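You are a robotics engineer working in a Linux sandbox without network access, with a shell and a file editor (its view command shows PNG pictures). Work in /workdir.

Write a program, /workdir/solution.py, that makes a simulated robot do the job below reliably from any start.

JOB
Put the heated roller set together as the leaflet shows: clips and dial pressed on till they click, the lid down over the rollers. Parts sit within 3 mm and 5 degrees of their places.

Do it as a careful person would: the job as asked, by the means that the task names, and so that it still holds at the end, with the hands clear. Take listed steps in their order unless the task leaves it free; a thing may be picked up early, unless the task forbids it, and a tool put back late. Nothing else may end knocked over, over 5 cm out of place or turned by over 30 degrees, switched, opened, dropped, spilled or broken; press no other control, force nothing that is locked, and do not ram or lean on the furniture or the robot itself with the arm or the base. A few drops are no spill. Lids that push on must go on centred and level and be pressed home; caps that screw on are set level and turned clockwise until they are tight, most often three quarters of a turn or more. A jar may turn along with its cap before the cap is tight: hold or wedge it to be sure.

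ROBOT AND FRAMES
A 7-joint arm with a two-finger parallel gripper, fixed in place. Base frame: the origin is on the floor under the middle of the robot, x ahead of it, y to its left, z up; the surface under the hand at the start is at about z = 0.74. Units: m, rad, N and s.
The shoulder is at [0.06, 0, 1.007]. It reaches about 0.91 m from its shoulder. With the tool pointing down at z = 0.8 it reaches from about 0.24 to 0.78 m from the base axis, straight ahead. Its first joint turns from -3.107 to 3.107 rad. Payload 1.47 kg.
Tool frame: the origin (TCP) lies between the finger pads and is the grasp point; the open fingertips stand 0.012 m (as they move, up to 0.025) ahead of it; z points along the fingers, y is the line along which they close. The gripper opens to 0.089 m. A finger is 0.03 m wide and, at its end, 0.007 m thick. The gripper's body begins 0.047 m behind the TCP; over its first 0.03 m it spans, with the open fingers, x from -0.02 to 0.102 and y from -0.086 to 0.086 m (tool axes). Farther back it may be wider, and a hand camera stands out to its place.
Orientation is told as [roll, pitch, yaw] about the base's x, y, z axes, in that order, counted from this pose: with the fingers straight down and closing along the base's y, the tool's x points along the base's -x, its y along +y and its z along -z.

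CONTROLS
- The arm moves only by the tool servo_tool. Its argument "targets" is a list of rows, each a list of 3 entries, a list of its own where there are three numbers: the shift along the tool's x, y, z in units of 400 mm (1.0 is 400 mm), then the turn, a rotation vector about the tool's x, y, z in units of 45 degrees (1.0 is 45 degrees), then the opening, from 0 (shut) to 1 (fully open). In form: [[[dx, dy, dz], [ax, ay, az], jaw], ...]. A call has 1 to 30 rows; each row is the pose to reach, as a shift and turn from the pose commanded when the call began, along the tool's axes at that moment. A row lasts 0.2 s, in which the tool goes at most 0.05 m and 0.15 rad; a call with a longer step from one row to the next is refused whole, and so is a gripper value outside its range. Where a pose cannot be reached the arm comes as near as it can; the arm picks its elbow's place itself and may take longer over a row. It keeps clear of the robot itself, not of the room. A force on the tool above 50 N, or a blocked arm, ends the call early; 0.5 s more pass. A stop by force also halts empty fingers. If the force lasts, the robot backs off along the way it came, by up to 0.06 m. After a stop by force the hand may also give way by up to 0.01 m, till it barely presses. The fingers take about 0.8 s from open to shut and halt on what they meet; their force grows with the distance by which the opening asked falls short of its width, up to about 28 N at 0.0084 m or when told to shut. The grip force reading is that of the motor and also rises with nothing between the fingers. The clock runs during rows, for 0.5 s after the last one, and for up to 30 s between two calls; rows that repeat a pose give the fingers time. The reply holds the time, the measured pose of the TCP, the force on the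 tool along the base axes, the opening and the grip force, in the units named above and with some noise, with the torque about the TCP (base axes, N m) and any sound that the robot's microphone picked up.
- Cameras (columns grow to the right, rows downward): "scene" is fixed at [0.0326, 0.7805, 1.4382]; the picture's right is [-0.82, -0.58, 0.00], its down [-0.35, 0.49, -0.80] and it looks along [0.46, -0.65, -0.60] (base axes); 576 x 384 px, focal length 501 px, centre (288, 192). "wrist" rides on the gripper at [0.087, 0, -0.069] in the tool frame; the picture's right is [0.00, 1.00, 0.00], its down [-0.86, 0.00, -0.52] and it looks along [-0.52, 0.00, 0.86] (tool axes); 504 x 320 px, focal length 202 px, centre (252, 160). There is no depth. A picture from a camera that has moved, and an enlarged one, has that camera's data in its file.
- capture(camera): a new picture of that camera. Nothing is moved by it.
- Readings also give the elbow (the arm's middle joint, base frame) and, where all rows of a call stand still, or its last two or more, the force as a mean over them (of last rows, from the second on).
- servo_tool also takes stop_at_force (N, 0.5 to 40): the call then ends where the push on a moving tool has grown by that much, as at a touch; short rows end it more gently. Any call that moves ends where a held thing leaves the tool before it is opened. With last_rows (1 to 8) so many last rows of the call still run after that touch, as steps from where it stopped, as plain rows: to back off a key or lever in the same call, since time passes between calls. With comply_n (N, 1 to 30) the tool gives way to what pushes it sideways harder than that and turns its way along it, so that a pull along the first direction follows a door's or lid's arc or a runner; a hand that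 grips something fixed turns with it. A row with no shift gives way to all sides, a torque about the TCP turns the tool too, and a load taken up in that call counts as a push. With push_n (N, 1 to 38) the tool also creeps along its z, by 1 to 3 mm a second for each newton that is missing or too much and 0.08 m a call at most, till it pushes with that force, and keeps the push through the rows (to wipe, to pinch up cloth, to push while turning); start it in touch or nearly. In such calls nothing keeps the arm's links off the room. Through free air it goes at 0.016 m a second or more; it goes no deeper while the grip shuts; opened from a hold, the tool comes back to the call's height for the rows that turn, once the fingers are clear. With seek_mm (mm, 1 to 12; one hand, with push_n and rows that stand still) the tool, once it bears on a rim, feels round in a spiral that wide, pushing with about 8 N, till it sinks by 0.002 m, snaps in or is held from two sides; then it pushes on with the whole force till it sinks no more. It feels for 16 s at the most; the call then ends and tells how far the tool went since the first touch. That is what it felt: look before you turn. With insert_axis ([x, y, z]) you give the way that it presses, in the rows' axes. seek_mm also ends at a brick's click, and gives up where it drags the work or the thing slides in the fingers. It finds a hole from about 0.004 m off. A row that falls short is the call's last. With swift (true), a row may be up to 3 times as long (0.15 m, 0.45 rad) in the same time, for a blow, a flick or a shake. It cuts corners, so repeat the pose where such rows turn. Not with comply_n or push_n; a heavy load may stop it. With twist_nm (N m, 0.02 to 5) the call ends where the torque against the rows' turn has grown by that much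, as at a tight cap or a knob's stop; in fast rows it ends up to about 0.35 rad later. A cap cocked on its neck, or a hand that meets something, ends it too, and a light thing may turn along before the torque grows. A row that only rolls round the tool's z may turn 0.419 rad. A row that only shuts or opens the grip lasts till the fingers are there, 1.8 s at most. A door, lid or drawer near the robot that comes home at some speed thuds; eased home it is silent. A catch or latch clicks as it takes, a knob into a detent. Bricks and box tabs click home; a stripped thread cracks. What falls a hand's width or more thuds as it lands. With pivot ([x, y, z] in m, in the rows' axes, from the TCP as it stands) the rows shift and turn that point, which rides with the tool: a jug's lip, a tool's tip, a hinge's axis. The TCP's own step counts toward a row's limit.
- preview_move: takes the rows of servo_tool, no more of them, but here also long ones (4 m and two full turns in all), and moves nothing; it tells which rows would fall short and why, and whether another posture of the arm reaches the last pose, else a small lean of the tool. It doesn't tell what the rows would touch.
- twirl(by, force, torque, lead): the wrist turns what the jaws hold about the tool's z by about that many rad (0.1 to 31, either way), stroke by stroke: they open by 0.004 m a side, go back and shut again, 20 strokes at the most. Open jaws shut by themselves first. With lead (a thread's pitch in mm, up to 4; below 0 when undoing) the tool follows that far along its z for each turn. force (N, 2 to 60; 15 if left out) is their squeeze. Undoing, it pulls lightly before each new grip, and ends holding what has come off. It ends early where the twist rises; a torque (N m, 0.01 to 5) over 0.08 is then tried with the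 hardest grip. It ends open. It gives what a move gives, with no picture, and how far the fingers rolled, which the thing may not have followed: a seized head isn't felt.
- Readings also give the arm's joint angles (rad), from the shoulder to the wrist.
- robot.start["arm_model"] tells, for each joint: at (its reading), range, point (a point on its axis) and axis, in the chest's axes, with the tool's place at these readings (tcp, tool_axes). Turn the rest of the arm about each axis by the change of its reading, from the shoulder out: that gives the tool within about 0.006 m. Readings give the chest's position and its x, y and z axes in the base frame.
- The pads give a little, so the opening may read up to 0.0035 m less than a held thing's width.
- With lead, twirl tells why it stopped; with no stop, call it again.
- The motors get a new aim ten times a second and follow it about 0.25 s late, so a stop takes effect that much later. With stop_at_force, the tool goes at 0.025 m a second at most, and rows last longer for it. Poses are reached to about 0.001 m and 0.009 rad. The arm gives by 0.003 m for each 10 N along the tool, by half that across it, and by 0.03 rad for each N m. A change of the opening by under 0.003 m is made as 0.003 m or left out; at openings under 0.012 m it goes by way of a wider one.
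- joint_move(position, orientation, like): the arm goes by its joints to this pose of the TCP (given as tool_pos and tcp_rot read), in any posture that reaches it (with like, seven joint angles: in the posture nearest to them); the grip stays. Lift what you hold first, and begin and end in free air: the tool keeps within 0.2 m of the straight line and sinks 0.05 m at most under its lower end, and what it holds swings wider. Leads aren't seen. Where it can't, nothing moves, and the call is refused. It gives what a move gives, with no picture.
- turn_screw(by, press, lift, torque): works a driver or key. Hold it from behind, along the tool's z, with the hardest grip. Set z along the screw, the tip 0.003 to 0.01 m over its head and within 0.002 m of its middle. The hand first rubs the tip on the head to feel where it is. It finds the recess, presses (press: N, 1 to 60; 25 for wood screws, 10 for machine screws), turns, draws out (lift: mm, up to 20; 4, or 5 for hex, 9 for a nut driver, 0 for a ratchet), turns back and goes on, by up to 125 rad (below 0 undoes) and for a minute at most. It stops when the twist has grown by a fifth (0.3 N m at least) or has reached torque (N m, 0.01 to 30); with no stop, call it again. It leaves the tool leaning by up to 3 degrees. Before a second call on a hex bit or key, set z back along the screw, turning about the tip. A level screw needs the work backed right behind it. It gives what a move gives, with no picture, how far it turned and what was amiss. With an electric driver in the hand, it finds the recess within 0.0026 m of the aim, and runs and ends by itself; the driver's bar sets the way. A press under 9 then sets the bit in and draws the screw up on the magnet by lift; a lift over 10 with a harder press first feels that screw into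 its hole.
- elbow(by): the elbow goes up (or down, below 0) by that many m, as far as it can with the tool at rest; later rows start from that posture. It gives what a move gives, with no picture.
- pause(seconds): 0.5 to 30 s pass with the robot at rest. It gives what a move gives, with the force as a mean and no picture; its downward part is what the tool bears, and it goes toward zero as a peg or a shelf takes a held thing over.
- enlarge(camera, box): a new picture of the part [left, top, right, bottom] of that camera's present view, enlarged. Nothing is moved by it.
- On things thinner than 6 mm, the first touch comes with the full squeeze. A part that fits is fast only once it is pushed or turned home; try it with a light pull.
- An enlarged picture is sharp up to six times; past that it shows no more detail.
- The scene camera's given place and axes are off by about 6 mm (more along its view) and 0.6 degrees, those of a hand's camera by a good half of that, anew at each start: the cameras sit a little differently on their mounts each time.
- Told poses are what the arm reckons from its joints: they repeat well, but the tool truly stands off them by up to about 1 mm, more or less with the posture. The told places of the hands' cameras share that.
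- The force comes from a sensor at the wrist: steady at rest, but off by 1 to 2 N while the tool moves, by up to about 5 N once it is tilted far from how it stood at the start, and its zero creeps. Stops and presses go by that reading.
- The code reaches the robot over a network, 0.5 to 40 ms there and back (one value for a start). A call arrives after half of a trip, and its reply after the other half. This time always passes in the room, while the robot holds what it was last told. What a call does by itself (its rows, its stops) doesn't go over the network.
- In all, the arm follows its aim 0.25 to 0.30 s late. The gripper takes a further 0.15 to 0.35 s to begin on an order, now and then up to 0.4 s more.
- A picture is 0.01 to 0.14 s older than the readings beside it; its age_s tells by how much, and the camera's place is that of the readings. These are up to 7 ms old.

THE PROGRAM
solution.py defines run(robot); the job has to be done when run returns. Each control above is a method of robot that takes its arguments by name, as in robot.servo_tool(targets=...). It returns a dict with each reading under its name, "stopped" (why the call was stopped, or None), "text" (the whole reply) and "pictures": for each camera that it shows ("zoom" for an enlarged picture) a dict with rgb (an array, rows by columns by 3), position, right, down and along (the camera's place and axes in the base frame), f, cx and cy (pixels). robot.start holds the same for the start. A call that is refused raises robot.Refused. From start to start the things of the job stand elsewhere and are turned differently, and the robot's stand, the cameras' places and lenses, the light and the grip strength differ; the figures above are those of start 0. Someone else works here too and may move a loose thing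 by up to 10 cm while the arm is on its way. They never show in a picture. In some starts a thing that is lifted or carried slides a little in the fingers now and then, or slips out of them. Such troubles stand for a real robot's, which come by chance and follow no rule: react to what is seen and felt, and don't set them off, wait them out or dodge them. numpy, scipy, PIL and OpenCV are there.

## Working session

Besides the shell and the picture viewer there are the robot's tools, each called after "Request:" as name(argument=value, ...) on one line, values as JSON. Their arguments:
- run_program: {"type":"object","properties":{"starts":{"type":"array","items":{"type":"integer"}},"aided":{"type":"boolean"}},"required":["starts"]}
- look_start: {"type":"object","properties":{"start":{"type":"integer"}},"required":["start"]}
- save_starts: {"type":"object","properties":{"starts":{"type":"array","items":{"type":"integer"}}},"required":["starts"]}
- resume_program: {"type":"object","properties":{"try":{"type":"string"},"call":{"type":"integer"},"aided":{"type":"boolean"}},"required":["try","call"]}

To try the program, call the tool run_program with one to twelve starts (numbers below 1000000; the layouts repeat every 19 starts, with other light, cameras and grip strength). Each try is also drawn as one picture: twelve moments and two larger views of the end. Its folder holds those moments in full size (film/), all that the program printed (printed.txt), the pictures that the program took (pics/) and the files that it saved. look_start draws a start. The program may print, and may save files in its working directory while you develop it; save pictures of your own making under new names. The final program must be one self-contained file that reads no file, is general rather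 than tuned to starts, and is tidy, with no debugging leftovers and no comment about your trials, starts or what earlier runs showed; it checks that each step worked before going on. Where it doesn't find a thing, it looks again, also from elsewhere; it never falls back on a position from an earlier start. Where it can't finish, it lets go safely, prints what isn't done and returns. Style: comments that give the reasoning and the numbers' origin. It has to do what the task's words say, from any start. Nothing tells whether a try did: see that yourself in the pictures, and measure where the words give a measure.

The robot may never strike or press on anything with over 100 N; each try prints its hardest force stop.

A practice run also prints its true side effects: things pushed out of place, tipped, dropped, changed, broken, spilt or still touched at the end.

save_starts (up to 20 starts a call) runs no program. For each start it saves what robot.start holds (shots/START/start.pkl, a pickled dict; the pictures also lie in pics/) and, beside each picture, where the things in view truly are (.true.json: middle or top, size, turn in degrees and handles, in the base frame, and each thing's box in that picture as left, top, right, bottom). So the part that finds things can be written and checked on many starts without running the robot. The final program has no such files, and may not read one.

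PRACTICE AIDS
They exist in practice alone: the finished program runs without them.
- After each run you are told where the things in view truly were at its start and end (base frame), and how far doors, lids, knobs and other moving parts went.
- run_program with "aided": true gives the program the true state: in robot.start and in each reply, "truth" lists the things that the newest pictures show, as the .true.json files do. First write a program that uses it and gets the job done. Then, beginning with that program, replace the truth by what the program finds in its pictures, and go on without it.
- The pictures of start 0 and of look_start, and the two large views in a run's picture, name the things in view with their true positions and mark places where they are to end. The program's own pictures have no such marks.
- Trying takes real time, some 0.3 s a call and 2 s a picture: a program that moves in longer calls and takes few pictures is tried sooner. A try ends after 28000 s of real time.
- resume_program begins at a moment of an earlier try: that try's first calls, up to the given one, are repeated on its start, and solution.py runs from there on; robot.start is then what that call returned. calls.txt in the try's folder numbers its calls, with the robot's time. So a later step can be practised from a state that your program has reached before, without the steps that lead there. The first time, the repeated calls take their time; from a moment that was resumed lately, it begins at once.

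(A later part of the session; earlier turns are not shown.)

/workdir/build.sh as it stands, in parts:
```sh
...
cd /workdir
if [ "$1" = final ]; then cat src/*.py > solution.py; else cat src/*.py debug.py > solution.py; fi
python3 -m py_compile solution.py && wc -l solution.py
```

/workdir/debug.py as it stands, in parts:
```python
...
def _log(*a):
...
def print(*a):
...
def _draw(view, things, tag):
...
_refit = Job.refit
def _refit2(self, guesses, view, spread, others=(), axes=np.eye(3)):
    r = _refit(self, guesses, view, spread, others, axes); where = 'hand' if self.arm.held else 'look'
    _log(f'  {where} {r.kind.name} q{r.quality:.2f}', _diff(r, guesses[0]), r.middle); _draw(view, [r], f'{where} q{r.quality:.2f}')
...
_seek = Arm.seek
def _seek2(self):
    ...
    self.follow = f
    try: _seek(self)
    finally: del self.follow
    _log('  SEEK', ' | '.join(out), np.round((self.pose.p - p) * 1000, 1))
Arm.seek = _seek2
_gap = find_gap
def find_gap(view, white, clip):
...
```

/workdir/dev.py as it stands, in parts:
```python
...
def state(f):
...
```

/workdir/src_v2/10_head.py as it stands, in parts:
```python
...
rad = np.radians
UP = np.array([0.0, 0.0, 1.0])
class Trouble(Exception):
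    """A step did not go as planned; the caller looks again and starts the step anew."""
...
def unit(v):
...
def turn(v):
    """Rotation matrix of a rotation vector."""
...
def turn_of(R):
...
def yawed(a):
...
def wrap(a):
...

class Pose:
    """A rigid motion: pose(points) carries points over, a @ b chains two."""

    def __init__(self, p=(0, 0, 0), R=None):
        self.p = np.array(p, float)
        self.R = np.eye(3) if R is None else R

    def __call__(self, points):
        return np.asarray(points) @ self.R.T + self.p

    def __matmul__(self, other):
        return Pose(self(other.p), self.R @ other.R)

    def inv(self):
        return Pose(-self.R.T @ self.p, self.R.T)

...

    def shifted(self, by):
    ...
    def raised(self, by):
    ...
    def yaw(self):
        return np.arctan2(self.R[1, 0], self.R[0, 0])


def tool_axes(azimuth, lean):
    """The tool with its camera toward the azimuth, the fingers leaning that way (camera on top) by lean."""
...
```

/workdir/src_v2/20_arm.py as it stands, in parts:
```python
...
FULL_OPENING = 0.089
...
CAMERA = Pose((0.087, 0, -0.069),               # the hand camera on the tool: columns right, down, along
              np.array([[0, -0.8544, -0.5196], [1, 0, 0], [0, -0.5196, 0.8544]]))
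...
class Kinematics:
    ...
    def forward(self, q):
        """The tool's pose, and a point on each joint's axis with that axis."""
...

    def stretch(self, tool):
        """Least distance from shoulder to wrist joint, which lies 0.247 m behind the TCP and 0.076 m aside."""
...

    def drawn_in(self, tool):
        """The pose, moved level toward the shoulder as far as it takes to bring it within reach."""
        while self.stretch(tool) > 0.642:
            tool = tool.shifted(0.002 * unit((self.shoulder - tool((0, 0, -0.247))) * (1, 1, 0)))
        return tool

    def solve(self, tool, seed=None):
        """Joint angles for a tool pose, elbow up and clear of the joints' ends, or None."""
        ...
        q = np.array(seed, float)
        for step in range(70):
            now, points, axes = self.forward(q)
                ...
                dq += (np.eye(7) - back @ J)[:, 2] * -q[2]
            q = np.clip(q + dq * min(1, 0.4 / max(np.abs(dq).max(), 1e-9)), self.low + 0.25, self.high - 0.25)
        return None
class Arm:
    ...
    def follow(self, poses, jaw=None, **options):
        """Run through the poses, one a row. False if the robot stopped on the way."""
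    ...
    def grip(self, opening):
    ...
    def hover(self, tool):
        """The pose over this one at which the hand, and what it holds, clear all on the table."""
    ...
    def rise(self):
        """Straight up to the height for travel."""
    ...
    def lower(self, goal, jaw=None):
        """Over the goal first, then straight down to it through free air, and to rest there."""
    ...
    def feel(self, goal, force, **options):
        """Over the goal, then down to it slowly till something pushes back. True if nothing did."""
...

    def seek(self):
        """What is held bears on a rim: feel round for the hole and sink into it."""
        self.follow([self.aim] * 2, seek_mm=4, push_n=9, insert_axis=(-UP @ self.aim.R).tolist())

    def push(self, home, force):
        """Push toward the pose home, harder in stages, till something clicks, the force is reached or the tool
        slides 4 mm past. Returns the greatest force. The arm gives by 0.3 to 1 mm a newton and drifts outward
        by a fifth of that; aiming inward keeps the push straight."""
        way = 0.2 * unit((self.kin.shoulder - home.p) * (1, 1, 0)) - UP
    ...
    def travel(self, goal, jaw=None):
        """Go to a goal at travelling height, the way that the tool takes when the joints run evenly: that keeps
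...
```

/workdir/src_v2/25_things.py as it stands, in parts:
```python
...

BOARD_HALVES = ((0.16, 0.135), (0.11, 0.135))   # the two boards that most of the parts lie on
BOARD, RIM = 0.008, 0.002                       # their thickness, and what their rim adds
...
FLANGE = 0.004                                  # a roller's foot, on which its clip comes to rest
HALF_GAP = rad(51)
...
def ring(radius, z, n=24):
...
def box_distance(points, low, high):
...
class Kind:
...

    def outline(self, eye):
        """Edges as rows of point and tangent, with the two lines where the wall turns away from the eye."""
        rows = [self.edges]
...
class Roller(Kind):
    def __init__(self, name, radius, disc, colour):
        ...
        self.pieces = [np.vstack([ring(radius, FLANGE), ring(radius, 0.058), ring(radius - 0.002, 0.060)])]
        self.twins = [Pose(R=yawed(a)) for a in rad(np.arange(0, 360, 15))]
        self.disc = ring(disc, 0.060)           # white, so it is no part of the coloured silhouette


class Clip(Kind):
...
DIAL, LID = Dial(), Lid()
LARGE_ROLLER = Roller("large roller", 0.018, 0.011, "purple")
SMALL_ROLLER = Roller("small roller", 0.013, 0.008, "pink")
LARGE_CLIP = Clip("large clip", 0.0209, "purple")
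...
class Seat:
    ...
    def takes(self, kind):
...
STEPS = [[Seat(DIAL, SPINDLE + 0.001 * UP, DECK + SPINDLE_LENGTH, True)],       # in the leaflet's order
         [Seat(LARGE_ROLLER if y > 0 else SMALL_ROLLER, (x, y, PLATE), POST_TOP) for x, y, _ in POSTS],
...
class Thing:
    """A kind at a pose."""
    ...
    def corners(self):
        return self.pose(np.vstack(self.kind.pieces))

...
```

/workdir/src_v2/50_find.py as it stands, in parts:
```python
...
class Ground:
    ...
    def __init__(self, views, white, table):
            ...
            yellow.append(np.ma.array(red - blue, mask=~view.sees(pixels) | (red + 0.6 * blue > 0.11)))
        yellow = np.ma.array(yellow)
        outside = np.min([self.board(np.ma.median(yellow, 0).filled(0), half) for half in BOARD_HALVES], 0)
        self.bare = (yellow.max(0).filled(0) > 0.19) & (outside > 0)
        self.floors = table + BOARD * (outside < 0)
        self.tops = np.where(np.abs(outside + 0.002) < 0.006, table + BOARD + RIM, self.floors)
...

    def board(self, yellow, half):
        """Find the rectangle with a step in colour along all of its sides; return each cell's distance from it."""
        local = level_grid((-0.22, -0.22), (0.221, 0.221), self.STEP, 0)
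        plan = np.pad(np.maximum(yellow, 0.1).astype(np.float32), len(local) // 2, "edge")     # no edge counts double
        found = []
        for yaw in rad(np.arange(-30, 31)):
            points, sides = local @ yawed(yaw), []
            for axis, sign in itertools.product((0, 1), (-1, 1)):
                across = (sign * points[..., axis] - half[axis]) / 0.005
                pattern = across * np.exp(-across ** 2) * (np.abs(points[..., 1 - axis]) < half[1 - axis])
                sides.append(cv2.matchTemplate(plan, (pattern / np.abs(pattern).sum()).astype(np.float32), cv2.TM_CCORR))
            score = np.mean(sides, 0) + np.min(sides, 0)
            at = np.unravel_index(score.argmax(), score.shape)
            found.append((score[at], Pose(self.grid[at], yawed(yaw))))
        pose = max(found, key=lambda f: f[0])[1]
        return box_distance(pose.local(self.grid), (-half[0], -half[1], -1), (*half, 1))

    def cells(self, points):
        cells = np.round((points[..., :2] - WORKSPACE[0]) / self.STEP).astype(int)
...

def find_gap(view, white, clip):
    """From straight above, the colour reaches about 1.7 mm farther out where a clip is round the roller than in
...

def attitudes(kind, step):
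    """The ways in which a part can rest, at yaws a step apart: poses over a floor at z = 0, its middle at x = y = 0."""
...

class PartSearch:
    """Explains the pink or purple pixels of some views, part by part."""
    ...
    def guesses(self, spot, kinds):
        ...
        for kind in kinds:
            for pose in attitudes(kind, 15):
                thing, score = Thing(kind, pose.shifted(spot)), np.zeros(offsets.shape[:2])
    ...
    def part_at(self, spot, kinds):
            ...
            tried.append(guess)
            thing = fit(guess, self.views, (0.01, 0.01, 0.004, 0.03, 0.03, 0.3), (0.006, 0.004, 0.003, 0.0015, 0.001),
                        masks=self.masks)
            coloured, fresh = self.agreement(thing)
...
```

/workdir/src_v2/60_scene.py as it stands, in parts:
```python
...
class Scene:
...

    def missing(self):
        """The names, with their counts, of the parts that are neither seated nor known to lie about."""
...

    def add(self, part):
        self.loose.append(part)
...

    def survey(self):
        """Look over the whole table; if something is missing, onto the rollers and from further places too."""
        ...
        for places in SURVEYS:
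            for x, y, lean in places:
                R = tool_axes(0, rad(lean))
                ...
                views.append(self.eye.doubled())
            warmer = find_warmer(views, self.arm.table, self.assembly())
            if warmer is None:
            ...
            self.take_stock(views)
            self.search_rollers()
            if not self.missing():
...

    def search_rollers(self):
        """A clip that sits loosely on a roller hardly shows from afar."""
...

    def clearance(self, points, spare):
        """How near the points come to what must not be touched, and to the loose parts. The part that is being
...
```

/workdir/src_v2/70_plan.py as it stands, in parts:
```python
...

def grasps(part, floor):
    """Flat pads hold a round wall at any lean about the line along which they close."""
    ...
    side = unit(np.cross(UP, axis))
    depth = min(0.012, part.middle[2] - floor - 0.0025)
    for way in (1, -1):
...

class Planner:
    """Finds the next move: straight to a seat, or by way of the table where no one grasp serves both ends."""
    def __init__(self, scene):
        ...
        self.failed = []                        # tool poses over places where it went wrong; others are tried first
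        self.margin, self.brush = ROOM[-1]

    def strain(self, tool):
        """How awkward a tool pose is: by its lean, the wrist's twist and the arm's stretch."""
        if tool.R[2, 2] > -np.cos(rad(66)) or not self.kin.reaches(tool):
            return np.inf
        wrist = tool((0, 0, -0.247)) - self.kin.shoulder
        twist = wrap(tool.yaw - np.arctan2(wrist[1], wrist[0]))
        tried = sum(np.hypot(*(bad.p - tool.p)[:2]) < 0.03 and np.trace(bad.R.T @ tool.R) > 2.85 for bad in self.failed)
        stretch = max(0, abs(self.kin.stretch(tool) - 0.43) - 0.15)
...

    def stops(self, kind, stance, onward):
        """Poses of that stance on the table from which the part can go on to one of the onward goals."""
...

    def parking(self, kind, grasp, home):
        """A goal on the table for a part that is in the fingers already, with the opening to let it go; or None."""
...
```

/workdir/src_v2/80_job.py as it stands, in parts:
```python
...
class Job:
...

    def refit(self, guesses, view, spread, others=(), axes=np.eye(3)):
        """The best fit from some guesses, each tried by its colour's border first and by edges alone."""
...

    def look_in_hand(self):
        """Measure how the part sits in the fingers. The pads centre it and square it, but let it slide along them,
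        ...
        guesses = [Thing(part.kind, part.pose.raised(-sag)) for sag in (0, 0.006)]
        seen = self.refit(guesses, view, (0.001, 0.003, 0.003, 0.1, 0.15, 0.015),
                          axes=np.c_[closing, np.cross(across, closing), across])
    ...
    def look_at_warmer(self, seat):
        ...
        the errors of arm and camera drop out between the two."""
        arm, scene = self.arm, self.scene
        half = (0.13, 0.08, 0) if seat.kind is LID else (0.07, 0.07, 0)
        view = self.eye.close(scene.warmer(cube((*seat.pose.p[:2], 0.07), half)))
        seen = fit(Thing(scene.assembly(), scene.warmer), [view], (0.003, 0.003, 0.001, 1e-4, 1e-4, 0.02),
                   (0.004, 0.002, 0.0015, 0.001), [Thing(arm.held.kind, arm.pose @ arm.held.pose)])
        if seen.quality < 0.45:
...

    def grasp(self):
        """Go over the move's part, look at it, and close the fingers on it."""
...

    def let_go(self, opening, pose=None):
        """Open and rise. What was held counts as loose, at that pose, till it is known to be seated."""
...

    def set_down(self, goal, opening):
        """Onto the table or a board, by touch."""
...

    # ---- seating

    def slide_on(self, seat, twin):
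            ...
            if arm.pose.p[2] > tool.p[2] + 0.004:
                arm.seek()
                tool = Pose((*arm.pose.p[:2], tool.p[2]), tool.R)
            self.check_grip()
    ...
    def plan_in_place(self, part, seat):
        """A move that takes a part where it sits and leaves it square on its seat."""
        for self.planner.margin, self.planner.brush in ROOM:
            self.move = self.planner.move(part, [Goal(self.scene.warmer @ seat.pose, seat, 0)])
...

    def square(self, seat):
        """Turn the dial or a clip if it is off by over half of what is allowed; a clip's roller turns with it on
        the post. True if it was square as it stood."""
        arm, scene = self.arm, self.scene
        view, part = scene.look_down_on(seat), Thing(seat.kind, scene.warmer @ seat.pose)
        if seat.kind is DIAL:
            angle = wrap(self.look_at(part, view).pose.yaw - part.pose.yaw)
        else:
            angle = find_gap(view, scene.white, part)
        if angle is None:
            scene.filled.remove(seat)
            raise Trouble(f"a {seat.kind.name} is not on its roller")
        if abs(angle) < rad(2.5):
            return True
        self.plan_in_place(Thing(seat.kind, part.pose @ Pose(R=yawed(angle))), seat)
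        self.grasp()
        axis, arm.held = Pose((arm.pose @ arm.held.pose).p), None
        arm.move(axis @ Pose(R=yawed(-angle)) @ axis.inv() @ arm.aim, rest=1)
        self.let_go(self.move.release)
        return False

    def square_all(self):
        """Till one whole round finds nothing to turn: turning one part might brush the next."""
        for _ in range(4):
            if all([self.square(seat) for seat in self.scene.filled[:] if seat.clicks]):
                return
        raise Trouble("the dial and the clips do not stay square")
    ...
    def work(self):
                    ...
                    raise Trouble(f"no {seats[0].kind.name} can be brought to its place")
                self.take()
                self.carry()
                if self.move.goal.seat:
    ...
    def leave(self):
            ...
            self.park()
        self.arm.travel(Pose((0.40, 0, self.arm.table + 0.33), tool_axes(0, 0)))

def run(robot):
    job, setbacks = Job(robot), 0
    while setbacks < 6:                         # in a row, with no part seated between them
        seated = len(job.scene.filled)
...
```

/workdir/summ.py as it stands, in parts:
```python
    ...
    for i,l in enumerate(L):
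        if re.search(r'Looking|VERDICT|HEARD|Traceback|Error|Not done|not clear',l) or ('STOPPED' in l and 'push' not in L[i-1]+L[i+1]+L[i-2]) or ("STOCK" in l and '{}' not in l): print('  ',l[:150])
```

View /workdir/pics/a.png

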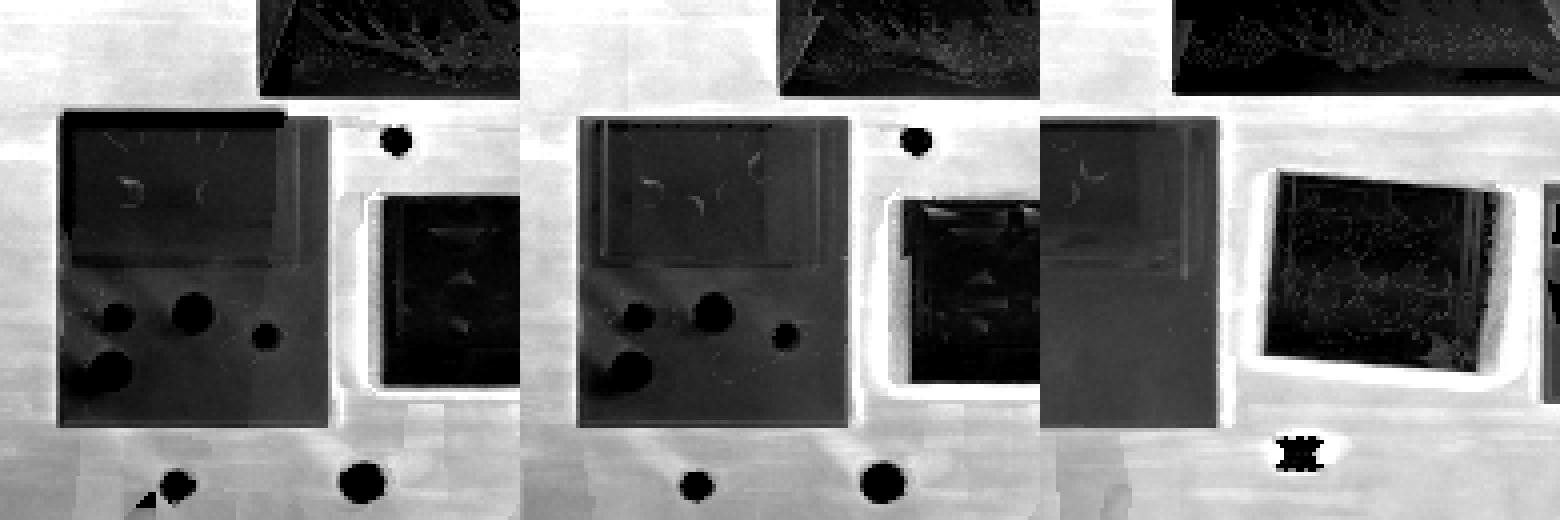

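```bash
cd /workdir; python3 - <<'E'
import re
def sub(f,a,b,n=1):
    s=open(f).read(); assert s.count(a)>=1,(f,a[:60]); open(f,'w').write(s.replace(a,b,n))
def between(f,a,b,new):
    s=open(f).read(); i=s.index(a); j=s.index(b,i) if b else len(s); open(f,'w').write(s[:i]+new+s[j:])
sub('src/25_things.py','((0.16, 0.135), (0.11, 0.135))   #','((0.155, 0.135), (0.11, 0.135))  #')
# ---- poses in batches
between('src/10_head.py','class Pose:','    def inv(self)','''class Pose:
    """A rigid motion: pose(points) carries points over, a @ b chains two; either may be a stack of poses."""

    def __init__(self, p=(0, 0, 0), R=None):
        self.p = np.array(p, float)
        self.R = np.eye(3) if R is None else R

    def __call__(self, points):
        return np.asarray(points) @ self.R.T + self.p

    def __matmul__(self, other):
        return Pose(self.p + (self.R @ other.p[..., None])[..., 0], self.R @ other.R)

''')
sub('src/10_head.py','''np.arctan2(self.R[1, 0], self.R[0, 0])
''','''np.arctan2(self.R[..., 1, 0], self.R[..., 0, 0])


def stack(poses):
    return Pose(np.reshape([pose.p for pose in poses], (-1, 3)), np.reshape([pose.R for pose in poses], (-1, 3, 3)))
''')
f='src/20_arm.py'
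between(f,'    def stretch(self','    def drawn_in','''    def wrist(self, tool):
        """The point of the tool's axis, 0.247 m behind the TCP, that the last joint turns in; from the shoulder."""
        return tool.p - 0.247 * tool.R[..., 2] - self.shoulder

    def stretch(self, tool):
        """Least distance from the shoulder to the wrist joint, which lies 0.076 m aside of that point."""
        wrist = self.wrist(tool)
        along = (wrist * tool.R[..., 2]).sum(-1)
        return np.hypot(np.sqrt(np.abs((wrist ** 2).sum(-1) - along ** 2)) - 0.076, along)

    def reaches(self, tool):
        """Upper arm and forearm add up to 0.649 m; the elbow is kept from locking and from folding up."""
        return np.abs(self.stretch(tool) - 0.428) < 0.208

''')
sub(f,"tool.shifted(0.002 * unit((self.shoulder - tool((0, 0, -0.247))) * (1, 1, 0)))","tool.shifted(-0.002 * unit(self.wrist(tool) * (1, 1, 0)))")
between(f,'    def solve(self','        for step in range(70)','''    def solve(self, tool, spare=0.2):
        """Joint angles for a tool pose, with the elbow up and so many rad to spare at the joints' ends; or None."""
        if self.stretch(tool) > 0.643:
            return None
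        wrist = self.wrist(tool)
        q = np.array([np.arctan2(wrist[1], wrist[0]), 0.2, 0, 1.8, 0, 1.2, 0])
        q[6] = np.clip(turn_of(self.forward(q)[0].R.T @ tool.R)[2], -2.7, 2.7)
''')
sub(f,"self.low + 0.25, self.high - 0.25","self.low + spare, self.high - spare")
between(f,'    def seek(self)','    def push','''    def seek(self):
        """What is held bears on a rim: feel round for the hole and sink into it. Returns where the tool would
        stand without the side load that this leaves; the arm gives by 0.15 mm for each newton of it."""
        self.follow([self.aim] * 2, seek_mm=4, push_n=9, insert_axis=(-UP @ self.aim.R).tolist())
        self.aim = self.pose
        return self.pose.p[:2] + 0.00015 * (self.force - self.tare)[:2]

''')
f='src/50_find.py'
between(f,'        yellow = np.ma.array(yellow)\n','        self.floors = table','''        yellow, outside = np.ma.array(yellow).max(0).filled(0), 1       # the most: tall things hide wood from some views
        for half in BOARD_HALVES:
            outside = np.minimum(outside, self.board(np.where(outside > 0.004, yellow, 1), half))
        self.bare = (yellow > 0.19) & (outside > 0)
''')
between(f,'    def board(self','    def cells','''    def board(self, yellow, half):
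        """Find the rectangle with a step in colour along its sides and no wood in it; return each cell's distance
        from it. On a log scale the step counts as much in the shade as in the light."""
        local = level_grid((-0.22, -0.22), (0.221, 0.221), self.STEP, 0)
        plan = np.pad(np.log(np.clip(yellow, 0.1, 0.5), dtype=np.float32), len(local) // 2, "edge")
        box, found = ((-half[0], -half[1], -1), (*half, 1)), []
        for yaw in rad(np.arange(-30, 31)):
            across = box_distance(local @ yawed(yaw), *box) / 0.005
            step, inside = across * np.exp(-across ** 2), across < 0
            pattern = step / np.abs(step).sum() - 0.15 * inside / inside.sum()
            score = cv2.matchTemplate(plan, pattern.astype(np.float32), cv2.TM_CCORR)
            at = np.unravel_index(score.argmax(), score.shape)
            found.append((score[at], Pose(self.grid[at], yawed(yaw))))
        return box_distance(max(found, key=lambda f: f[0])[1].local(self.grid), *box)

''')
between(f,'def find_gap','def attitudes','''def find_roller(view, white, roller):
    """A roller seen from straight above, at most some millimetres from its supposed place; or None."""
    masks = [colour_masks(view, white)[roller.kind.colour]]
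    seen = fit(roller, [view], (0.004, 0.004, 1e-4, 1e-4, 1e-4, 1e-4), (0.005, 0.003, 0.001, 0.0005, 0.0003), masks=masks)
    return seen if seen.quality > 0.55 and sample(masks[0] * 1.0, view.project(seen.pose(seen.kind.crown))).mean() > 0.5 else None


def find_gap(view, white, clip):
    """From straight above, the colour reaches about 1.7 mm farther out where a clip is round the roller than in
    its gap; the edges of the two lips then give the angle to within a degree. Returns by what angle the gap is
    turned from the clip's supposed pose, or None for a bare roller."""
    def polar(image, angles, radii):
        rays = np.c_[np.sin(angles), -np.cos(angles), np.zeros(len(angles))]
        return sample(image, view.project(clip.pose(rays[:, None] * (clip.kind.radius + radii[:, None]) + clip.kind.height * UP)))

    angles, step = rad(np.arange(-180, 180, 1.0)), 0.0001
    tint = polar(colour_masks(view, white)["tint"], angles, np.arange(-0.005, 0.003, step))
    reach, fits = step * np.clip((tint - 0.07) / 0.1, 0, 1).sum(1), []
    for angle in angles:
        wall = np.clip((np.abs(wrap(angles - angle)) - HALF_GAP) / rad(6), -0.5, 0.5)
        terms = np.c_[wall, np.ones(len(angles)), np.sin(angles), np.cos(angles)]      # the last two allow for centring
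        weights = np.linalg.lstsq(terms, reach, rcond=None)[0]
        if weights[0] > 0.0008:
            fits.append((np.abs(terms @ weights - reach).mean(), angle))
    if not fits:
        return None
    lips = []
    for side in (-1, 1):
        angles = min(fits)[1] + side * HALF_GAP + rad(np.arange(-8, 8.1, 0.25))
        profile = polar(view.smooth, angles, np.linspace(-0.0014, -0.0004, 5)).mean(1)
        lips.append(angles[2 + contrast(profile[4:] - profile[:-4]).argmax()])
    return wrap(np.mean(lips))


''')
sub('src/25_things.py',"no part of the coloured silhouette\n","no part of the coloured silhouette\n        self.crown = ring((disc + radius) / 2, 0.059)       # the coloured ring round it\n")
E
sed -i 's/self.bare = .*XX//' src/50_find.py
cat > t_g3.py <<'E'
from t_g import *
R=[]
for f in sorted(glob.glob('runs/021_start*/g*.pkl')):
    d,v,clip,tr=gload(f); r=find_roller(v,d['white'],Thing(LARGE_ROLLER if clip.kind is LARGE_CLIP else SMALL_ROLLER,clip.pose.raised(-FLANGE)))
    a=find_gap(v,d['white'],Thing(clip.kind,r.pose.raised(FLANGE))) if r else 'noroller'
    if not tr or a is None or not r: print(f,tr,a); continue
    R.append(np.degrees(wrap(clip.pose.yaw+a-rad(tr[0]['yaw']))))
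print(len(R),np.percentile(R,[0,5,50,95,100]))
E
timeout 300 python3 t_g3.py | cut -c1-200; python3 t_bd3.py 1 0.15 | wc -l
```

```text
119 [-0.8014 -0.6081  0.1986  0.748   0.998 ]
17
```

```bash
cd /workdir; cat > ed.py <<'E'
def sub(f,a,b,n=1):
    f='/workdir/'+f; s=open(f).read(); assert s.count(a)>=1,(f,a[:60]); open(f,'w').write(s.replace(a,b,n))
def between(f,a,b,new):
    f='/workdir/'+f; s=open(f).read(); i=s.index(a); j=s.index(b,i) if b else len(s); open(f,'w').write(s[:i]+new+s[j:])
E
python3 - <<'E'
from ed import *
f='src/50_find.py'
between(f,'def attitudes','class PartSearch','''def attitudes(kind, step, rolls=(0, 180)):
    """The ways in which a part can rest, at yaws a step apart: poses over a floor at z = 0, its middle at x = y = 0.
    A clip lies as an arch (roll 0) or on its back (180); the flange props a lying roller by 3 degrees."""
    roller, either_end = isinstance(kind, Roller), len(kind.twins) == 2
    ways = [(0, 0)] + [(93 if roller else 90, roll) for roll in rolls[:1 if roller else None]] + [(180, 0)] * (not either_end)
    for tilt, roll in ways:
        R = turn((rad(tilt), 0, 0)) @ yawed(rad(roll))
        middle = R @ (0, 0, kind.height / 2)
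        resting = Pose((-middle[0], -middle[1], -(kind.corners @ R[2]).min()), R)
        span = 1 if roller and tilt in (0, 180) else 180 if either_end and tilt else 360
        yield from (Pose(R=yawed(yaw)) @ resting for yaw in rad(np.arange(0, span, step)))


def leeway(part, shift, swing):
    """Spread and axes for fitting a part that rests on something: it may be shifted and swung on it, and a lying
    one may be rolled about its own axis, but it is hardly lifted or tilted."""
    if part.stance:
        return dict(spread=(shift, shift, shift / 2, 0.03, 0.03, swing))
    axis = part.pose.R[:, 2]
    side = unit(np.cross(UP, axis))
    return dict(spread=(shift, shift, shift / 2, 0.3, 0.05, swing), axes=np.c_[axis, side, np.cross(axis, side)])


''')
sub(f,'''fit(guess, self.views, (0.01, 0.01, 0.004, 0.03, 0.03, 0.3), (0.006, 0.004, 0.003, 0.0015, 0.001),
                        masks=self.masks)''','''fit(guess, self.views, reaches=(0.006, 0.004, 0.003, 0.0015, 0.001), masks=self.masks,
                        **leeway(guess, 0.01, 0.3))''')
sub(f,"for pose in attitudes(kind, 15):","for pose in attitudes(kind, 15, ROLLS):")
sub(f,'class PartSearch:','ROLLS = (0, 180)\nclass PartSearch:')
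f='src/25_things.py'
sub(f,'''    def outline(self, eye):
        """Edges as rows''','''    @functools.cached_property
    def corners(self):
        """Points whose hull holds all of it."""
        return np.vstack(self.pieces)

    def outline(self, eye):
        """Edges as rows''')
sub(f,"        self.twins = [Pose(R=yawed(a)) for a in rad(np.arange(0, 360, 15))]\n","        self.corners = np.vstack(self.pieces + [ring(radius + 0.003, 0)])\n        self.twins = [Pose(R=yawed(a)) for a in rad(np.arange(0, 360, 15))]\n")
sub(f,"return self.pose(np.vstack(self.kind.pieces))","return self.pose(self.kind.corners)")
f='src/70_plan.py'
between(f,'    depth = min(0.012, part','class Planner','''    depth = min(0.012, part.middle[2] - part.corners()[:, 2].min() - 0.0025)
    for way, (lift, cost) in itertools.product((1, -1), ((0, 0), (0.004, 1))):      # less deep, if the floor is uneven
        along = part.pose.inv() @ Pose(part.middle, np.c_[way * axis, way * side, np.cross(axis, side)])
        for lean, shift in itertools.product((0, 15, 25, 30, 35, 45, 50, 55, 60), (0, -0.007, 0.007)):
            for sign in (1, -1)[:1 + bool(lean)]:
                yield pinch(along @ Pose((shift, 0, 0)), rad(sign * lean), 2 * kind.radius, depth - lift,
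                            cost + 30 * abs(shift), 0.02)
        if isinstance(kind, Clip):              # by its two ends
            for lean in (0, 15, 30, 40, -15, -30):
                yield pinch(along @ Pose(R=yawed(rad(90))), rad(lean), kind.height, depth - lift, cost + 0.3)


''')
sub(f,'def grasps(part, floor):','def grasps(part):')
between(f,'    def strain(self','    def stops','''    def strain(self, tools):
        """How awkward each of a stack of tool poses is: by its lean, the wrist's twist and the arm's stretch."""
        lean, wrist = np.arccos(np.minimum(-tools.R[:, 2, 2], 1)), self.kin.wrist(tools)
        twist = wrap(tools.yaw - np.arctan2(wrist[:, 1], wrist[:, 0]))
        stretch = np.maximum(0, np.abs(self.kin.stretch(tools) - 0.43) - 0.15)
        cost = 0.5 * ((lean / rad(45)) ** 2 + (twist / rad(120)) ** 4 + (stretch / 0.05) ** 2)
        for bad in self.failed:
            cost += 2 * (np.hypot(*(tools.p - bad.p).T[:2]) < 0.03) * ((tools.R * bad.R).sum((1, 2)) > 2.85)
        return np.where((lean < rad(66)) & self.kin.reaches(tools), cost, np.inf)

    def opening(self, tool, width, spare):
        """The widest useful opening at which the hand has room in this pose, or None. The joints keep 0.1 rad
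        more than they need, as the true pose will differ a little."""
        for opening in (width + 0.014, width + 0.007):
            fixed, loose = self.scene.clearance(hand_at(tool, opening), spare)
            if fixed > self.margin and loose > self.margin - self.brush:
                q = self.kin.solve(tool, 0.3)
                if q is None or self.kin.solve(self.scene.arm.hover(tool), 0.3) is None:
                    return None
                elbow, wrist = self.kin.forward(q)[1][[3, 5]]
                forearm = wrist + np.outer((0, 0.05, 0.10, 0.15), unit(elbow - wrist))[:, None] + 0.06 * BALL
                return opening if min(self.scene.clearance(forearm.reshape(-1, 3), spare)) > 0.005 else None
        return None

    def still_fits(self, part, tool, width):
        """Whether a planned grasp has any room left, now that the part has been measured."""
        fixed, loose = self.scene.clearance(hand_at(tool, width + 0.007), part.middle)
        return fixed > 0 and loose > -0.008 and self.kin.solve(tool) is not None

    def move(self, part, goals, held=None):
        """The cheapest move of this part to one of the goals, or None; held is the grasp, if it has one already."""
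        goals = [goal._replace(pose=goal.pose @ twin) for goal in goals for twin in part.kind.twins]
        ends, end_costs = stack([goal.pose for goal in goals]), [goal.cost for goal in goals]
        options = [held] if held else list(grasps(part))
        costs = [0] if held else self.strain(part.pose @ stack([g.tool for g in options])) + [g.cost for g in options]
        best = Move(np.inf, *[None] * 5)
        for cost, grasp in sorted(zip(costs, options), key=lambda option: option[0]):
            if cost >= best.cost:
                break
            totals = cost + self.strain(ends @ grasp.tool) + end_costs
            better = [k for k in np.argsort(totals)[:None if held else 10] if totals[k] < best.cost - 0.05]
            opening = better and (1 if held else self.opening(part.pose @ grasp.tool, grasp.width, part.middle))
            for k in better if opening else ():
                release = self.opening(goals[k].pose @ grasp.tool, grasp.width, Thing(part.kind, goals[k].pose).middle)
                if release:
                    tight = 0.3 * (opening < grasp.width + 0.01)
                    best = min(best, Move(totals[k] + tight, part, grasp, opening, goals[k], release), key=lambda m: m.cost)
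                    break
        return best if best.part else None

''')
between(f,'    def parking',None,'''    def parking(self, part, grasp):
        """A move to the table for a part that is in the fingers already, or back to where it was; or None.
        Laid down at any roll, a clip finds its rest by itself."""
        goals = [Goal(part.pose, None, 2)] * (part.kind is LID or not self.scene.on_warmer(part))
        for spot in self.scene.free_spots() * (part.kind is not LID):
            goals += [Goal(pose.shifted(spot), None, 2 * (pose.R[2, 2] < 0.9) + 2 * abs(pose.R[2, 0]))
                      for pose in attitudes(part.kind, 30, range(0, 360, 15))]
        for self.margin, self.brush in ROOM:
            if move := self.move(part, goals, grasp):
                return move
        return None
''')
E
cat > t_pl.py <<'E'
from dev import *
import re,cProfile,pstats
def plan(f):
    job=state(f); sc=job.scene; pl=job.planner
    step=[st for st in STEPS if any(s not in sc.filled for s in st)][0]; seats=[s for s in step if s not in sc.filled]
    parts=[p for p in sc.loose if any(s.takes(p.kind) for s in seats)]
    t=time.process_time(); m=pl.next_move([p for p in parts if sc.on_warmer(p)] or parts,seats); return m,time.process_time()-t,pl
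if __name__=='__main__':
    L=open(f'runs/{sys.argv[1]}/log.txt').read(); tot=0
    pr=cProfile.Profile(); pr.enable()
    for f in sorted(glob.glob(f'runs/{sys.argv[1]}/m*.pkl'))[8:int(sys.argv[2])]:
        m,t,pl=plan(f); o=re.search(rf'\[{int(f[-8:-4])}\] MOVE.*cost ([\d.]+).*-> (\w+).* (\d+)s',L)
        print(f[-8:-4],o and o.groups(),m and (round(m.cost,1),bool(m.goal.seat)),round(t,1))
    pr.disable(); pstats.Stats(pr).sort_stats('cumtime').print_stats(14)
E
timeout 570 python3 t_pl.py 021_start51 22 | cut -c1-130 | grep -v "^$"
```

```text
0237 ('0.0', 'seat', '0') (np.float64(0.0), True) 0.1
0260 ('1.7', 'table', '4') (np.float64(1.7), False) 6.9
0317 ('1.7', 'table', '4') (np.float64(1.7), False) 7.0
0334 ('0.0', 'seat', '0') (np.float64(0.0), True) 0.1
0356 ('1.7', 'table', '4') (np.float64(1.7), False) 6.1
0373 ('0.0', 'seat', '0') (np.float64(0.0), True) 0.1
0397 ('2.8', 'table', '22') (np.float64(2.8), False) 32.1
0416 ('1.9', 'table', '3') (np.float64(1.9), False) 4.5
0434 ('0.1', 'seat', '0') (np.float64(0.1), True) 0.1
0458 ('2.9', 'table', '14') (np.float64(2.9), False) 20.4
0478 ('1.1', 'seat', '0') (np.float64(1.1), True) 0.2
0502 None (np.float64(4.3), False) 30.5
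0539 ('1.7', 'table', '3') (np.float64(1.7), False) 4.4
0559 ('0.0', 'seat', '0') (np.float64(0.0), True) 0.1
         82936544 function calls (82935910 primitive calls) in 112.678 seconds
   Ordered by: cumulative time
   List reduced from 312 to 14 due to restriction <14>
   ncalls  tottime  percall  cumtime  percall filename:lineno(function)
       14    0.001    0.000  112.696    8.050 /workdir/t_pl.py:3(plan)
       14    0.010    0.001  112.659    8.047 <string>:1565(next_move)
      605    0.433    0.001  111.708    0.185 <string>:1538(move)
       20    0.047    0.002  103.603    5.180 <string>:1559(stops)
    24744    0.193    0.000  103.179    0.004 <string>:1519(opening)
     9701    4.195    0.000   59.831    0.006 <string>:140(solve)
    47902    2.234    0.000   41.526    0.001 <string>:1423(clearance)
   197421    9.793    0.000   26.010    0.000 <string>:110(forward)
    95804   12.549    0.000   17.430    0.000 <string>:1433(nearest)
  1636239   12.289    0.000   16.564    0.000 <string>:26(turn)
    47922    0.237    0.000   16.358    0.000 <string>:553(distance)
   193431    3.918    0.000   15.907    0.000 <string>:36(turn_of)
414700/414560    0.249    0.000   15.471    0.000 <string>:600(distance)
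   414680    0.747    0.000   13.249    0.000 <string>:452(distance)
```

```bash
cd /workdir; python3 - <<'E'
from ed import *
f='src/70_plan.py'
sub(f,'''        self.margin, self.brush = ROOM[-1]
''','''        self.margin, self.brush = ROOM[-1]
        self.checked = {}                       # the same poses come up again and again in one search

    def tiers(self):
        """Runs a search with less and less room round the hand, till the caller has what it needs."""
        for self.margin, self.brush in ROOM:
            self.checked = {}
            yield
''')
sub(f,'''    def opening(self, tool, width, spare):
        """The widest''','''    def opening(self, tool, width, spare):
        key = tuple(np.r_[tool.p, tool.R.ravel(), width].round(4))
        if key not in self.checked:
            self.checked[key] = self.widest_opening(tool, width, spare)
        return self.checked[key]

    def widest_opening(self, tool, width, spare):
        """The widest''')
sub(f,"        for self.margin, self.brush in ROOM:\n            goals =","        for _ in self.tiers():\n            goals =")
sub(f,"        for self.margin, self.brush in ROOM:\n            if move :=","        for _ in self.tiers():\n            if move :=")
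f='src/80_job.py'
between(f,'    def refit(','    def look_in_hand','''    def refit(self, guesses, view, others=(), **leeway):
        """The best fit from some guesses, each tried by its colour's border first and by edges alone."""
        kind = guesses[0].kind
        masks = [colour_masks(view, self.scene.white)[kind.colour]] if kind.colour else None
        if kind is LID:                         # its top has a double edge, which is easily matched one off
            guesses = guesses + [Thing(LID, guesses[0].pose.raised(by)) for by in (-0.005, 0.005)]
        found = []
        for guess in guesses:
            for reaches in ((0.007, 0.005, 0.003, 0.0015, 0.001, 0.0006), (0.002, 0.0015, 0.001, 0.0006)):
                thing = fit(guess, [view], reaches=reaches, others=others, masks=masks, expected=guesses[0].pose, **leeway)
                if kind is DIAL:
                    thing = fit(point_dial(thing, [view])[0], [view], reaches=(0.001, 0.0006, 0.0006), others=others, **leeway)
                found.append(thing)
        return max(found, key=lambda thing: thing.quality)

    def look_at(self, part, view=None):
        """Measure a part from close by; it may have been moved since it was last seen."""
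        view = view or self.eye.close(np.vstack([cube(corner, 0.012) for corner in part.corners()]))
        others = [thing for thing in self.scene.loose + self.scene.seated()
                  if np.linalg.norm(thing.middle - part.middle) > 0.001]
        rolls = (0, -25, 25) if isinstance(part.kind, Clip) and not part.stance else (0,)
        guesses = [Thing(part.kind, part.pose @ Pose(R=yawed(rad(roll)))) for roll in rolls]
        seen = self.refit(guesses, view, others, **leeway(part, 0.004, 0.15))
        if seen.quality < 0.45:
            raise Trouble(f"the {part.kind.name} is not where it was")
        return seen

''')
sub(f,'''seen = self.refit(guesses, view, (0.001, 0.003, 0.003, 0.1, 0.15, 0.015),''','''seen = self.refit(guesses, view, spread=(0.001, 0.003, 0.003, 0.1, 0.15, 0.015),''')
between(f,'    def grasp(self)','    def let_go','''    def size_up(self):
        """Go over the move's part and look at it. False if, as it truly lies, the grasp has no room."""
        arm, move, loose = self.arm, self.move, self.scene.loose
        arm.travel(arm.hover(move.part.pose @ move.grasp.tool), jaw=FULL_OPENING)
        part = self.look_at(move.part)
        self.move = move._replace(part=part)
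        loose[:] = [part if thing is move.part else thing for thing in loose]
        return self.planner.still_fits(part, part.pose @ move.grasp.tool, move.grasp.width)

    def grasp(self):
        """Down round the part, feeling the last of the way, and close the fingers on it."""
        arm, move, part = self.arm, self.move, self.move.part
        tool = part.pose @ move.grasp.tool
        over_it = part.corners()[:, 2].max() + 0.008 - hand_at(tool, move.opening)[:, 2].min()
        arm.lower(tool.raised(over_it + 0.012 * self.scene.on_warmer(part)), jaw=move.opening)
        if not arm.feel(tool, 6) and arm.pose.p[2] > tool.p[2] + 0.004:
            raise Trouble(f"the fingers met something on the way to the {part.kind.name}")
        held = Thing(part.kind, arm.pose.inv() @ part.pose)
        arm.grip(0)
        if abs(arm.opening - move.grasp.width) > 0.005:
            arm.grip(max(arm.opening + 0.008, move.opening))
            raise Trouble(f"the fingers did not close on the {part.kind.name} alone")
        arm.held = Thing(part.kind, held.pose.shifted((0, -held.middle[1] * (part.kind is not LID), 0)))

    def roller_follows(self, roller):
        """Draw the clip up by 35 mm, which would leave its roller on the post even if it came along; see if it does."""
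        arm, lift = self.arm, 0.035
        arm.move(arm.kin.drawn_in(arm.aim.raised(lift)), 0.005)
        view = self.eye.close(cube(roller.middle + lift / 2 * UP, (0.03, 0.03, 0.055)))
        stays, follows = (fit(Thing(roller.kind, roller.pose.raised(by)), [view], (0.002, 0.002, 0.003, 0.03, 0.03, 1e-4),
                              (0.003, 0.002, 0.001), [Thing(arm.held.kind, arm.pose @ arm.held.pose)]) for by in (0, lift))
        return follows.quality > stays.quality

    def take(self):
        """Pick the move's part up. False if it has to be planned anew."""
        arm, scene = self.arm, self.scene
        if not self.size_up():
            return False
        self.grasp()
        part, grasped = self.move.part, arm.aim
        scene.loose.remove(part)
        for roller in scene.seated():
            if isinstance(roller.kind, Roller) and np.linalg.norm(roller.middle - part.middle) < 0.01 and self.roller_follows(roller):
                arm.feel(grasped, 6)
                self.let_go(self.move.opening, part.pose)
                self.planner.failed.append(grasped)
                return False
        if scene.on_warmer(part):               # gently, out from between the rollers
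            arm.move(arm.kin.drawn_in(grasped.raised(0.06)), 0.005)
        arm.rise()
        self.check_grip()
        return True

    def carry(self):
        """Over the goal; there, see how the part sits. If it has shifted so that the hand has no room, it goes to
        the table instead."""
        arm, goal = self.arm, self.move.goal
        arm.travel(arm.hover(goal.pose @ arm.held.pose.inv()))
        self.look_in_hand()
        if not self.planner.still_fits(Thing(arm.held.kind, goal.pose), goal.pose @ arm.held.pose.inv(), self.move.grasp.width):
            self.divert()

    def divert(self):
        """Carry the part to wherever it can be put down as it is held."""
        arm = self.arm
        move = self.planner.parking(self.move.part, self.move.grasp._replace(tool=arm.held.pose.inv()))
        if move is None:
            raise Trouble(f"there is no place to put the {arm.held.kind.name} down")
        self.move = move
        arm.travel(arm.hover(move.goal.pose @ move.grasp.tool))

''')
between(f,'    def set_down(','    # ---- seating','''    def set_down(self):
        """Onto the table or a board, by touch."""
        arm, pose = self.arm, self.move.goal.pose
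        tool = pose @ arm.held.pose.inv()
        arm.lower(tool.raised(0.016))
        self.check_grip()
        arm.feel(tool.raised(-0.008), 3)
        self.let_go(self.move.release, pose)

    def free_hand(self):
        self.arm.rise()
        if self.arm.held:
            self.divert()
            self.set_down()

''')
sub(f,'''                arm.seek()
                tool = Pose((*arm.pose.p[:2], tool.p[2]), tool.R)''','''                tool = Pose((*arm.seek(), tool.p[2]), tool.R)''')
sub(f,"for self.planner.margin, self.planner.brush in ROOM:","for _ in self.planner.tiers():")
between(f,'    def square(self','    def square_all','''    def square(self, seat):
        """Turn the dial or a clip if it is off by over 2 of the 5 degrees allowed; a clip's roller turns with it on
        the post. True if it was square as it stood."""
        arm, scene = self.arm, self.scene
        part = Thing(seat.kind, scene.warmer @ seat.pose)
        part = self.look_at(part, scene.look_down_on(seat)) if seat.kind is DIAL else scene.inspect_post(seat)
        if part is None:
            raise Trouble(f"a {seat.kind.name} is not on its roller")
        angle = wrap(part.pose.yaw - scene.warmer.yaw)
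        if abs(angle) < rad(2):
            return True
        self.plan_in_place(part, seat)
        self.size_up()
        self.grasp()
        axis, arm.held = Pose((arm.pose @ arm.held.pose).p), None
        arm.move(axis @ Pose(R=yawed(-angle)) @ axis.inv() @ arm.aim, rest=1)
        self.let_go(self.move.release)
        return False

''')
sub(f,'''        for _ in range(4):
            if all(''','''        for _ in range(4):
            self.scene.locate_warmer()
            if all(''')
sub(f,'''        arm, scene = self.arm, self.scene
        arm.rise()
        if arm.held:
            self.park()
        scene.survey()''','''        scene = self.scene
        self.free_hand()
        scene.survey()''')
between(f,'                self.take()\n','        self.arm.travel(Pose((0.40','''                if self.take():
                    self.carry()
                    self.seat() if self.move.goal.seat else self.set_down()

    def leave(self):
        """Empty the hand and take it well away from the things."""
        self.free_hand()
''')
sub(f,"while setbacks < 6:  ","while setbacks < 12: ")
f='src/60_scene.py'
between(f,'    def search_rollers','    def clearance','''    def inspect_post(self, seat):
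        """Look down on a clip's seat. Returns the clip that is on the roller there, if any; what is not there
        no longer counts as seated."""
        under = ROLLER_SEATS[CLIP_SEATS.index(seat)]
        view, angle = self.look_down_on(seat), None
        if roller := find_roller(view, self.white, Thing(under.kind, self.warmer @ under.pose)):
            clip = Thing(seat.kind, roller.pose.raised(FLANGE))
            angle = find_gap(view, self.white, clip)
        self.filled = [s for s in self.filled if (s is not under or roller) and (s is not seat or angle is not None)]
        return None if angle is None else Thing(seat.kind, clip.pose @ Pose(R=yawed(angle)))

    def search_posts(self):
        """A clip that sits loosely on a roller hardly shows from afar, nor does a roller that is gone."""
        for under, seat in zip(ROLLER_SEATS, CLIP_SEATS):
            if under in self.filled and any(seat.kind.name[:5] in name for name in self.missing() + self.surplus()):
                clip = self.inspect_post(seat)
                if clip and seat not in self.filled:
                    self.loose = [part for part in self.loose if np.linalg.norm(part.middle - clip.middle) > 0.012] + [clip]

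''')
sub(f,"self.search_rollers()","self.search_posts()")
between(f,'    def missing(self)','    def add(','''    def stock(self):
        """By name, how many more parts are known, seated or loose, than the set has."""
        count = collections.Counter(part.kind.name for part in self.loose + self.seated())
        count.subtract(seat.kind.name for step in STEPS for seat in step)
        return count

    def missing(self):
        return -self.stock()

    def surplus(self):
        return +self.stock()

''')
sub(f,'''    def survey(self):''','''    def view_from(self, x, y, height, lean=30):
        """A picture with the camera at this place over the table and the fingers all but shut."""
        R = tool_axes(0, rad(lean))
        self.arm.travel(self.arm.kin.drawn_in(Pose((x, y, self.arm.table + height) - R @ CAMERA.p, R)), jaw=0.014)
        return self.eye.doubled()

    def locate_warmer(self):
        """Measure it as a whole, which gives its yaw best: pressing parts on may have shifted it."""
        view = self.view_from(*self.warmer.p[:2] - (0.03, 0), 0.3)
        seen = fit(Thing(self.assembly(), self.warmer), [view], (0.004, 0.004, 0.0005, 1e-4, 1e-4, 0.03), (0.005, 0.003, 0.002, 0.001))
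        if seen.quality < 0.45:
            raise Trouble("the warmer is not where it was")
        self.warmer = seen.pose

    def survey(self):''')
between(f,'            for x, y, lean in places:','            warmer = find_warmer','''            views += [self.view_from(x, y, 0.4, lean) for x, y, lean in places]
''')
f='debug.py'
sub(f,"def _refit2(self, guesses, view, spread, others=(), axes=np.eye(3)):\n    r = _refit(self, guesses, view, spread, others, axes)","def _refit2(self, guesses, view, others=(), **k):\n    r = _refit(self, guesses, view, others, **k)")
sub(f,"    try: _seek(self)\n","    try: r = _seek(self)\n")
sub(f,"np.round((self.pose.p - p) * 1000, 1))\nArm.seek","np.round((r - p[:2]) * 1000, 1)); return r\nArm.seek")
sub(f,"_gap = find_gap",'''_rf = Job.roller_follows
def _rf2(self, roller):
    global fit
    old = fit; Q = []
    def fit(t, v, *a, **k): r = old(t, v, *a, **k); Q.append(r); V[:] = v; return r
    V = []
    try: r = _rf(self, roller)
    finally: fit = old
    _log('  FOLLOWS' if r else '  stays', [round(q.quality, 2) for q in Q], [round(q.pose.p[2], 4) for q in Q]); _draw(V[0], Q[:1], 'follow'); return r
Job.roller_follows = _rf2
_sf = Planner.still_fits
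def _sf2(self, part, tool, width):
    r = _sf(self, part, tool, width)
    if not r: _log('  NOFIT', np.array(self.scene.clearance(hand_at(tool, width + 0.007), part.middle)), self.kin.solve(tool) is not None)
    return r
Planner.still_fits = _sf2
_gap = find_gap''')
E
sed -i "s/Looking|VERDICT/Looking|NOFIT|FOLLOWS|VERDICT/" summ.py
./build.sh; timeout 570 python3 t_pl.py 021_start51 22 | cut -c1-130 | grep -v "^$" | head -24
```

```text
2101 solution.py
0237 ('0.0', 'seat', '0') (np.float64(0.0), True) 0.1
0260 ('1.7', 'table', '4') (np.float64(1.7), False) 3.4
0317 ('1.7', 'table', '4') (np.float64(1.7), False) 3.4
0334 ('0.0', 'seat', '0') (np.float64(0.0), True) 0.1
0356 ('1.7', 'table', '4') (np.float64(1.7), False) 2.9
0373 ('0.0', 'seat', '0') (np.float64(0.0), True) 0.1
0397 ('2.8', 'table', '22') (np.float64(2.8), False) 17.2
0416 ('1.9', 'table', '3') (np.float64(1.9), False) 2.7
0434 ('0.1', 'seat', '0') (np.float64(0.1), True) 0.1
0458 ('2.9', 'table', '14') (np.float64(2.9), False) 11.1
0478 ('1.1', 'seat', '0') (np.float64(1.1), True) 0.2
0502 None (np.float64(4.3), False) 16.5
0539 ('1.7', 'table', '3') (np.float64(1.7), False) 2.4
0559 ('0.0', 'seat', '0') (np.float64(0.0), True) 0.1
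         45342651 function calls (45342017 primitive calls) in 60.399 seconds
   Ordered by: cumulative time
   List reduced from 314 to 14 due to restriction <14>
   ncalls  tottime  percall  cumtime  percall filename:lineno(function)
       14    0.001    0.000   60.417    4.316 /workdir/t_pl.py:3(plan)
       14    0.010    0.001   60.387    4.313 <string>:1605(next_move)
      605    0.408    0.001   59.466    0.098 <string>:1578(move)
       20    0.041    0.002   52.007    2.600 <string>:1599(stops)
    24744    0.116    0.000   50.958    0.002 <string>:1553(opening)
    11273    0.121    0.000   50.422    0.004 <string>:1559(widest_opening)
```

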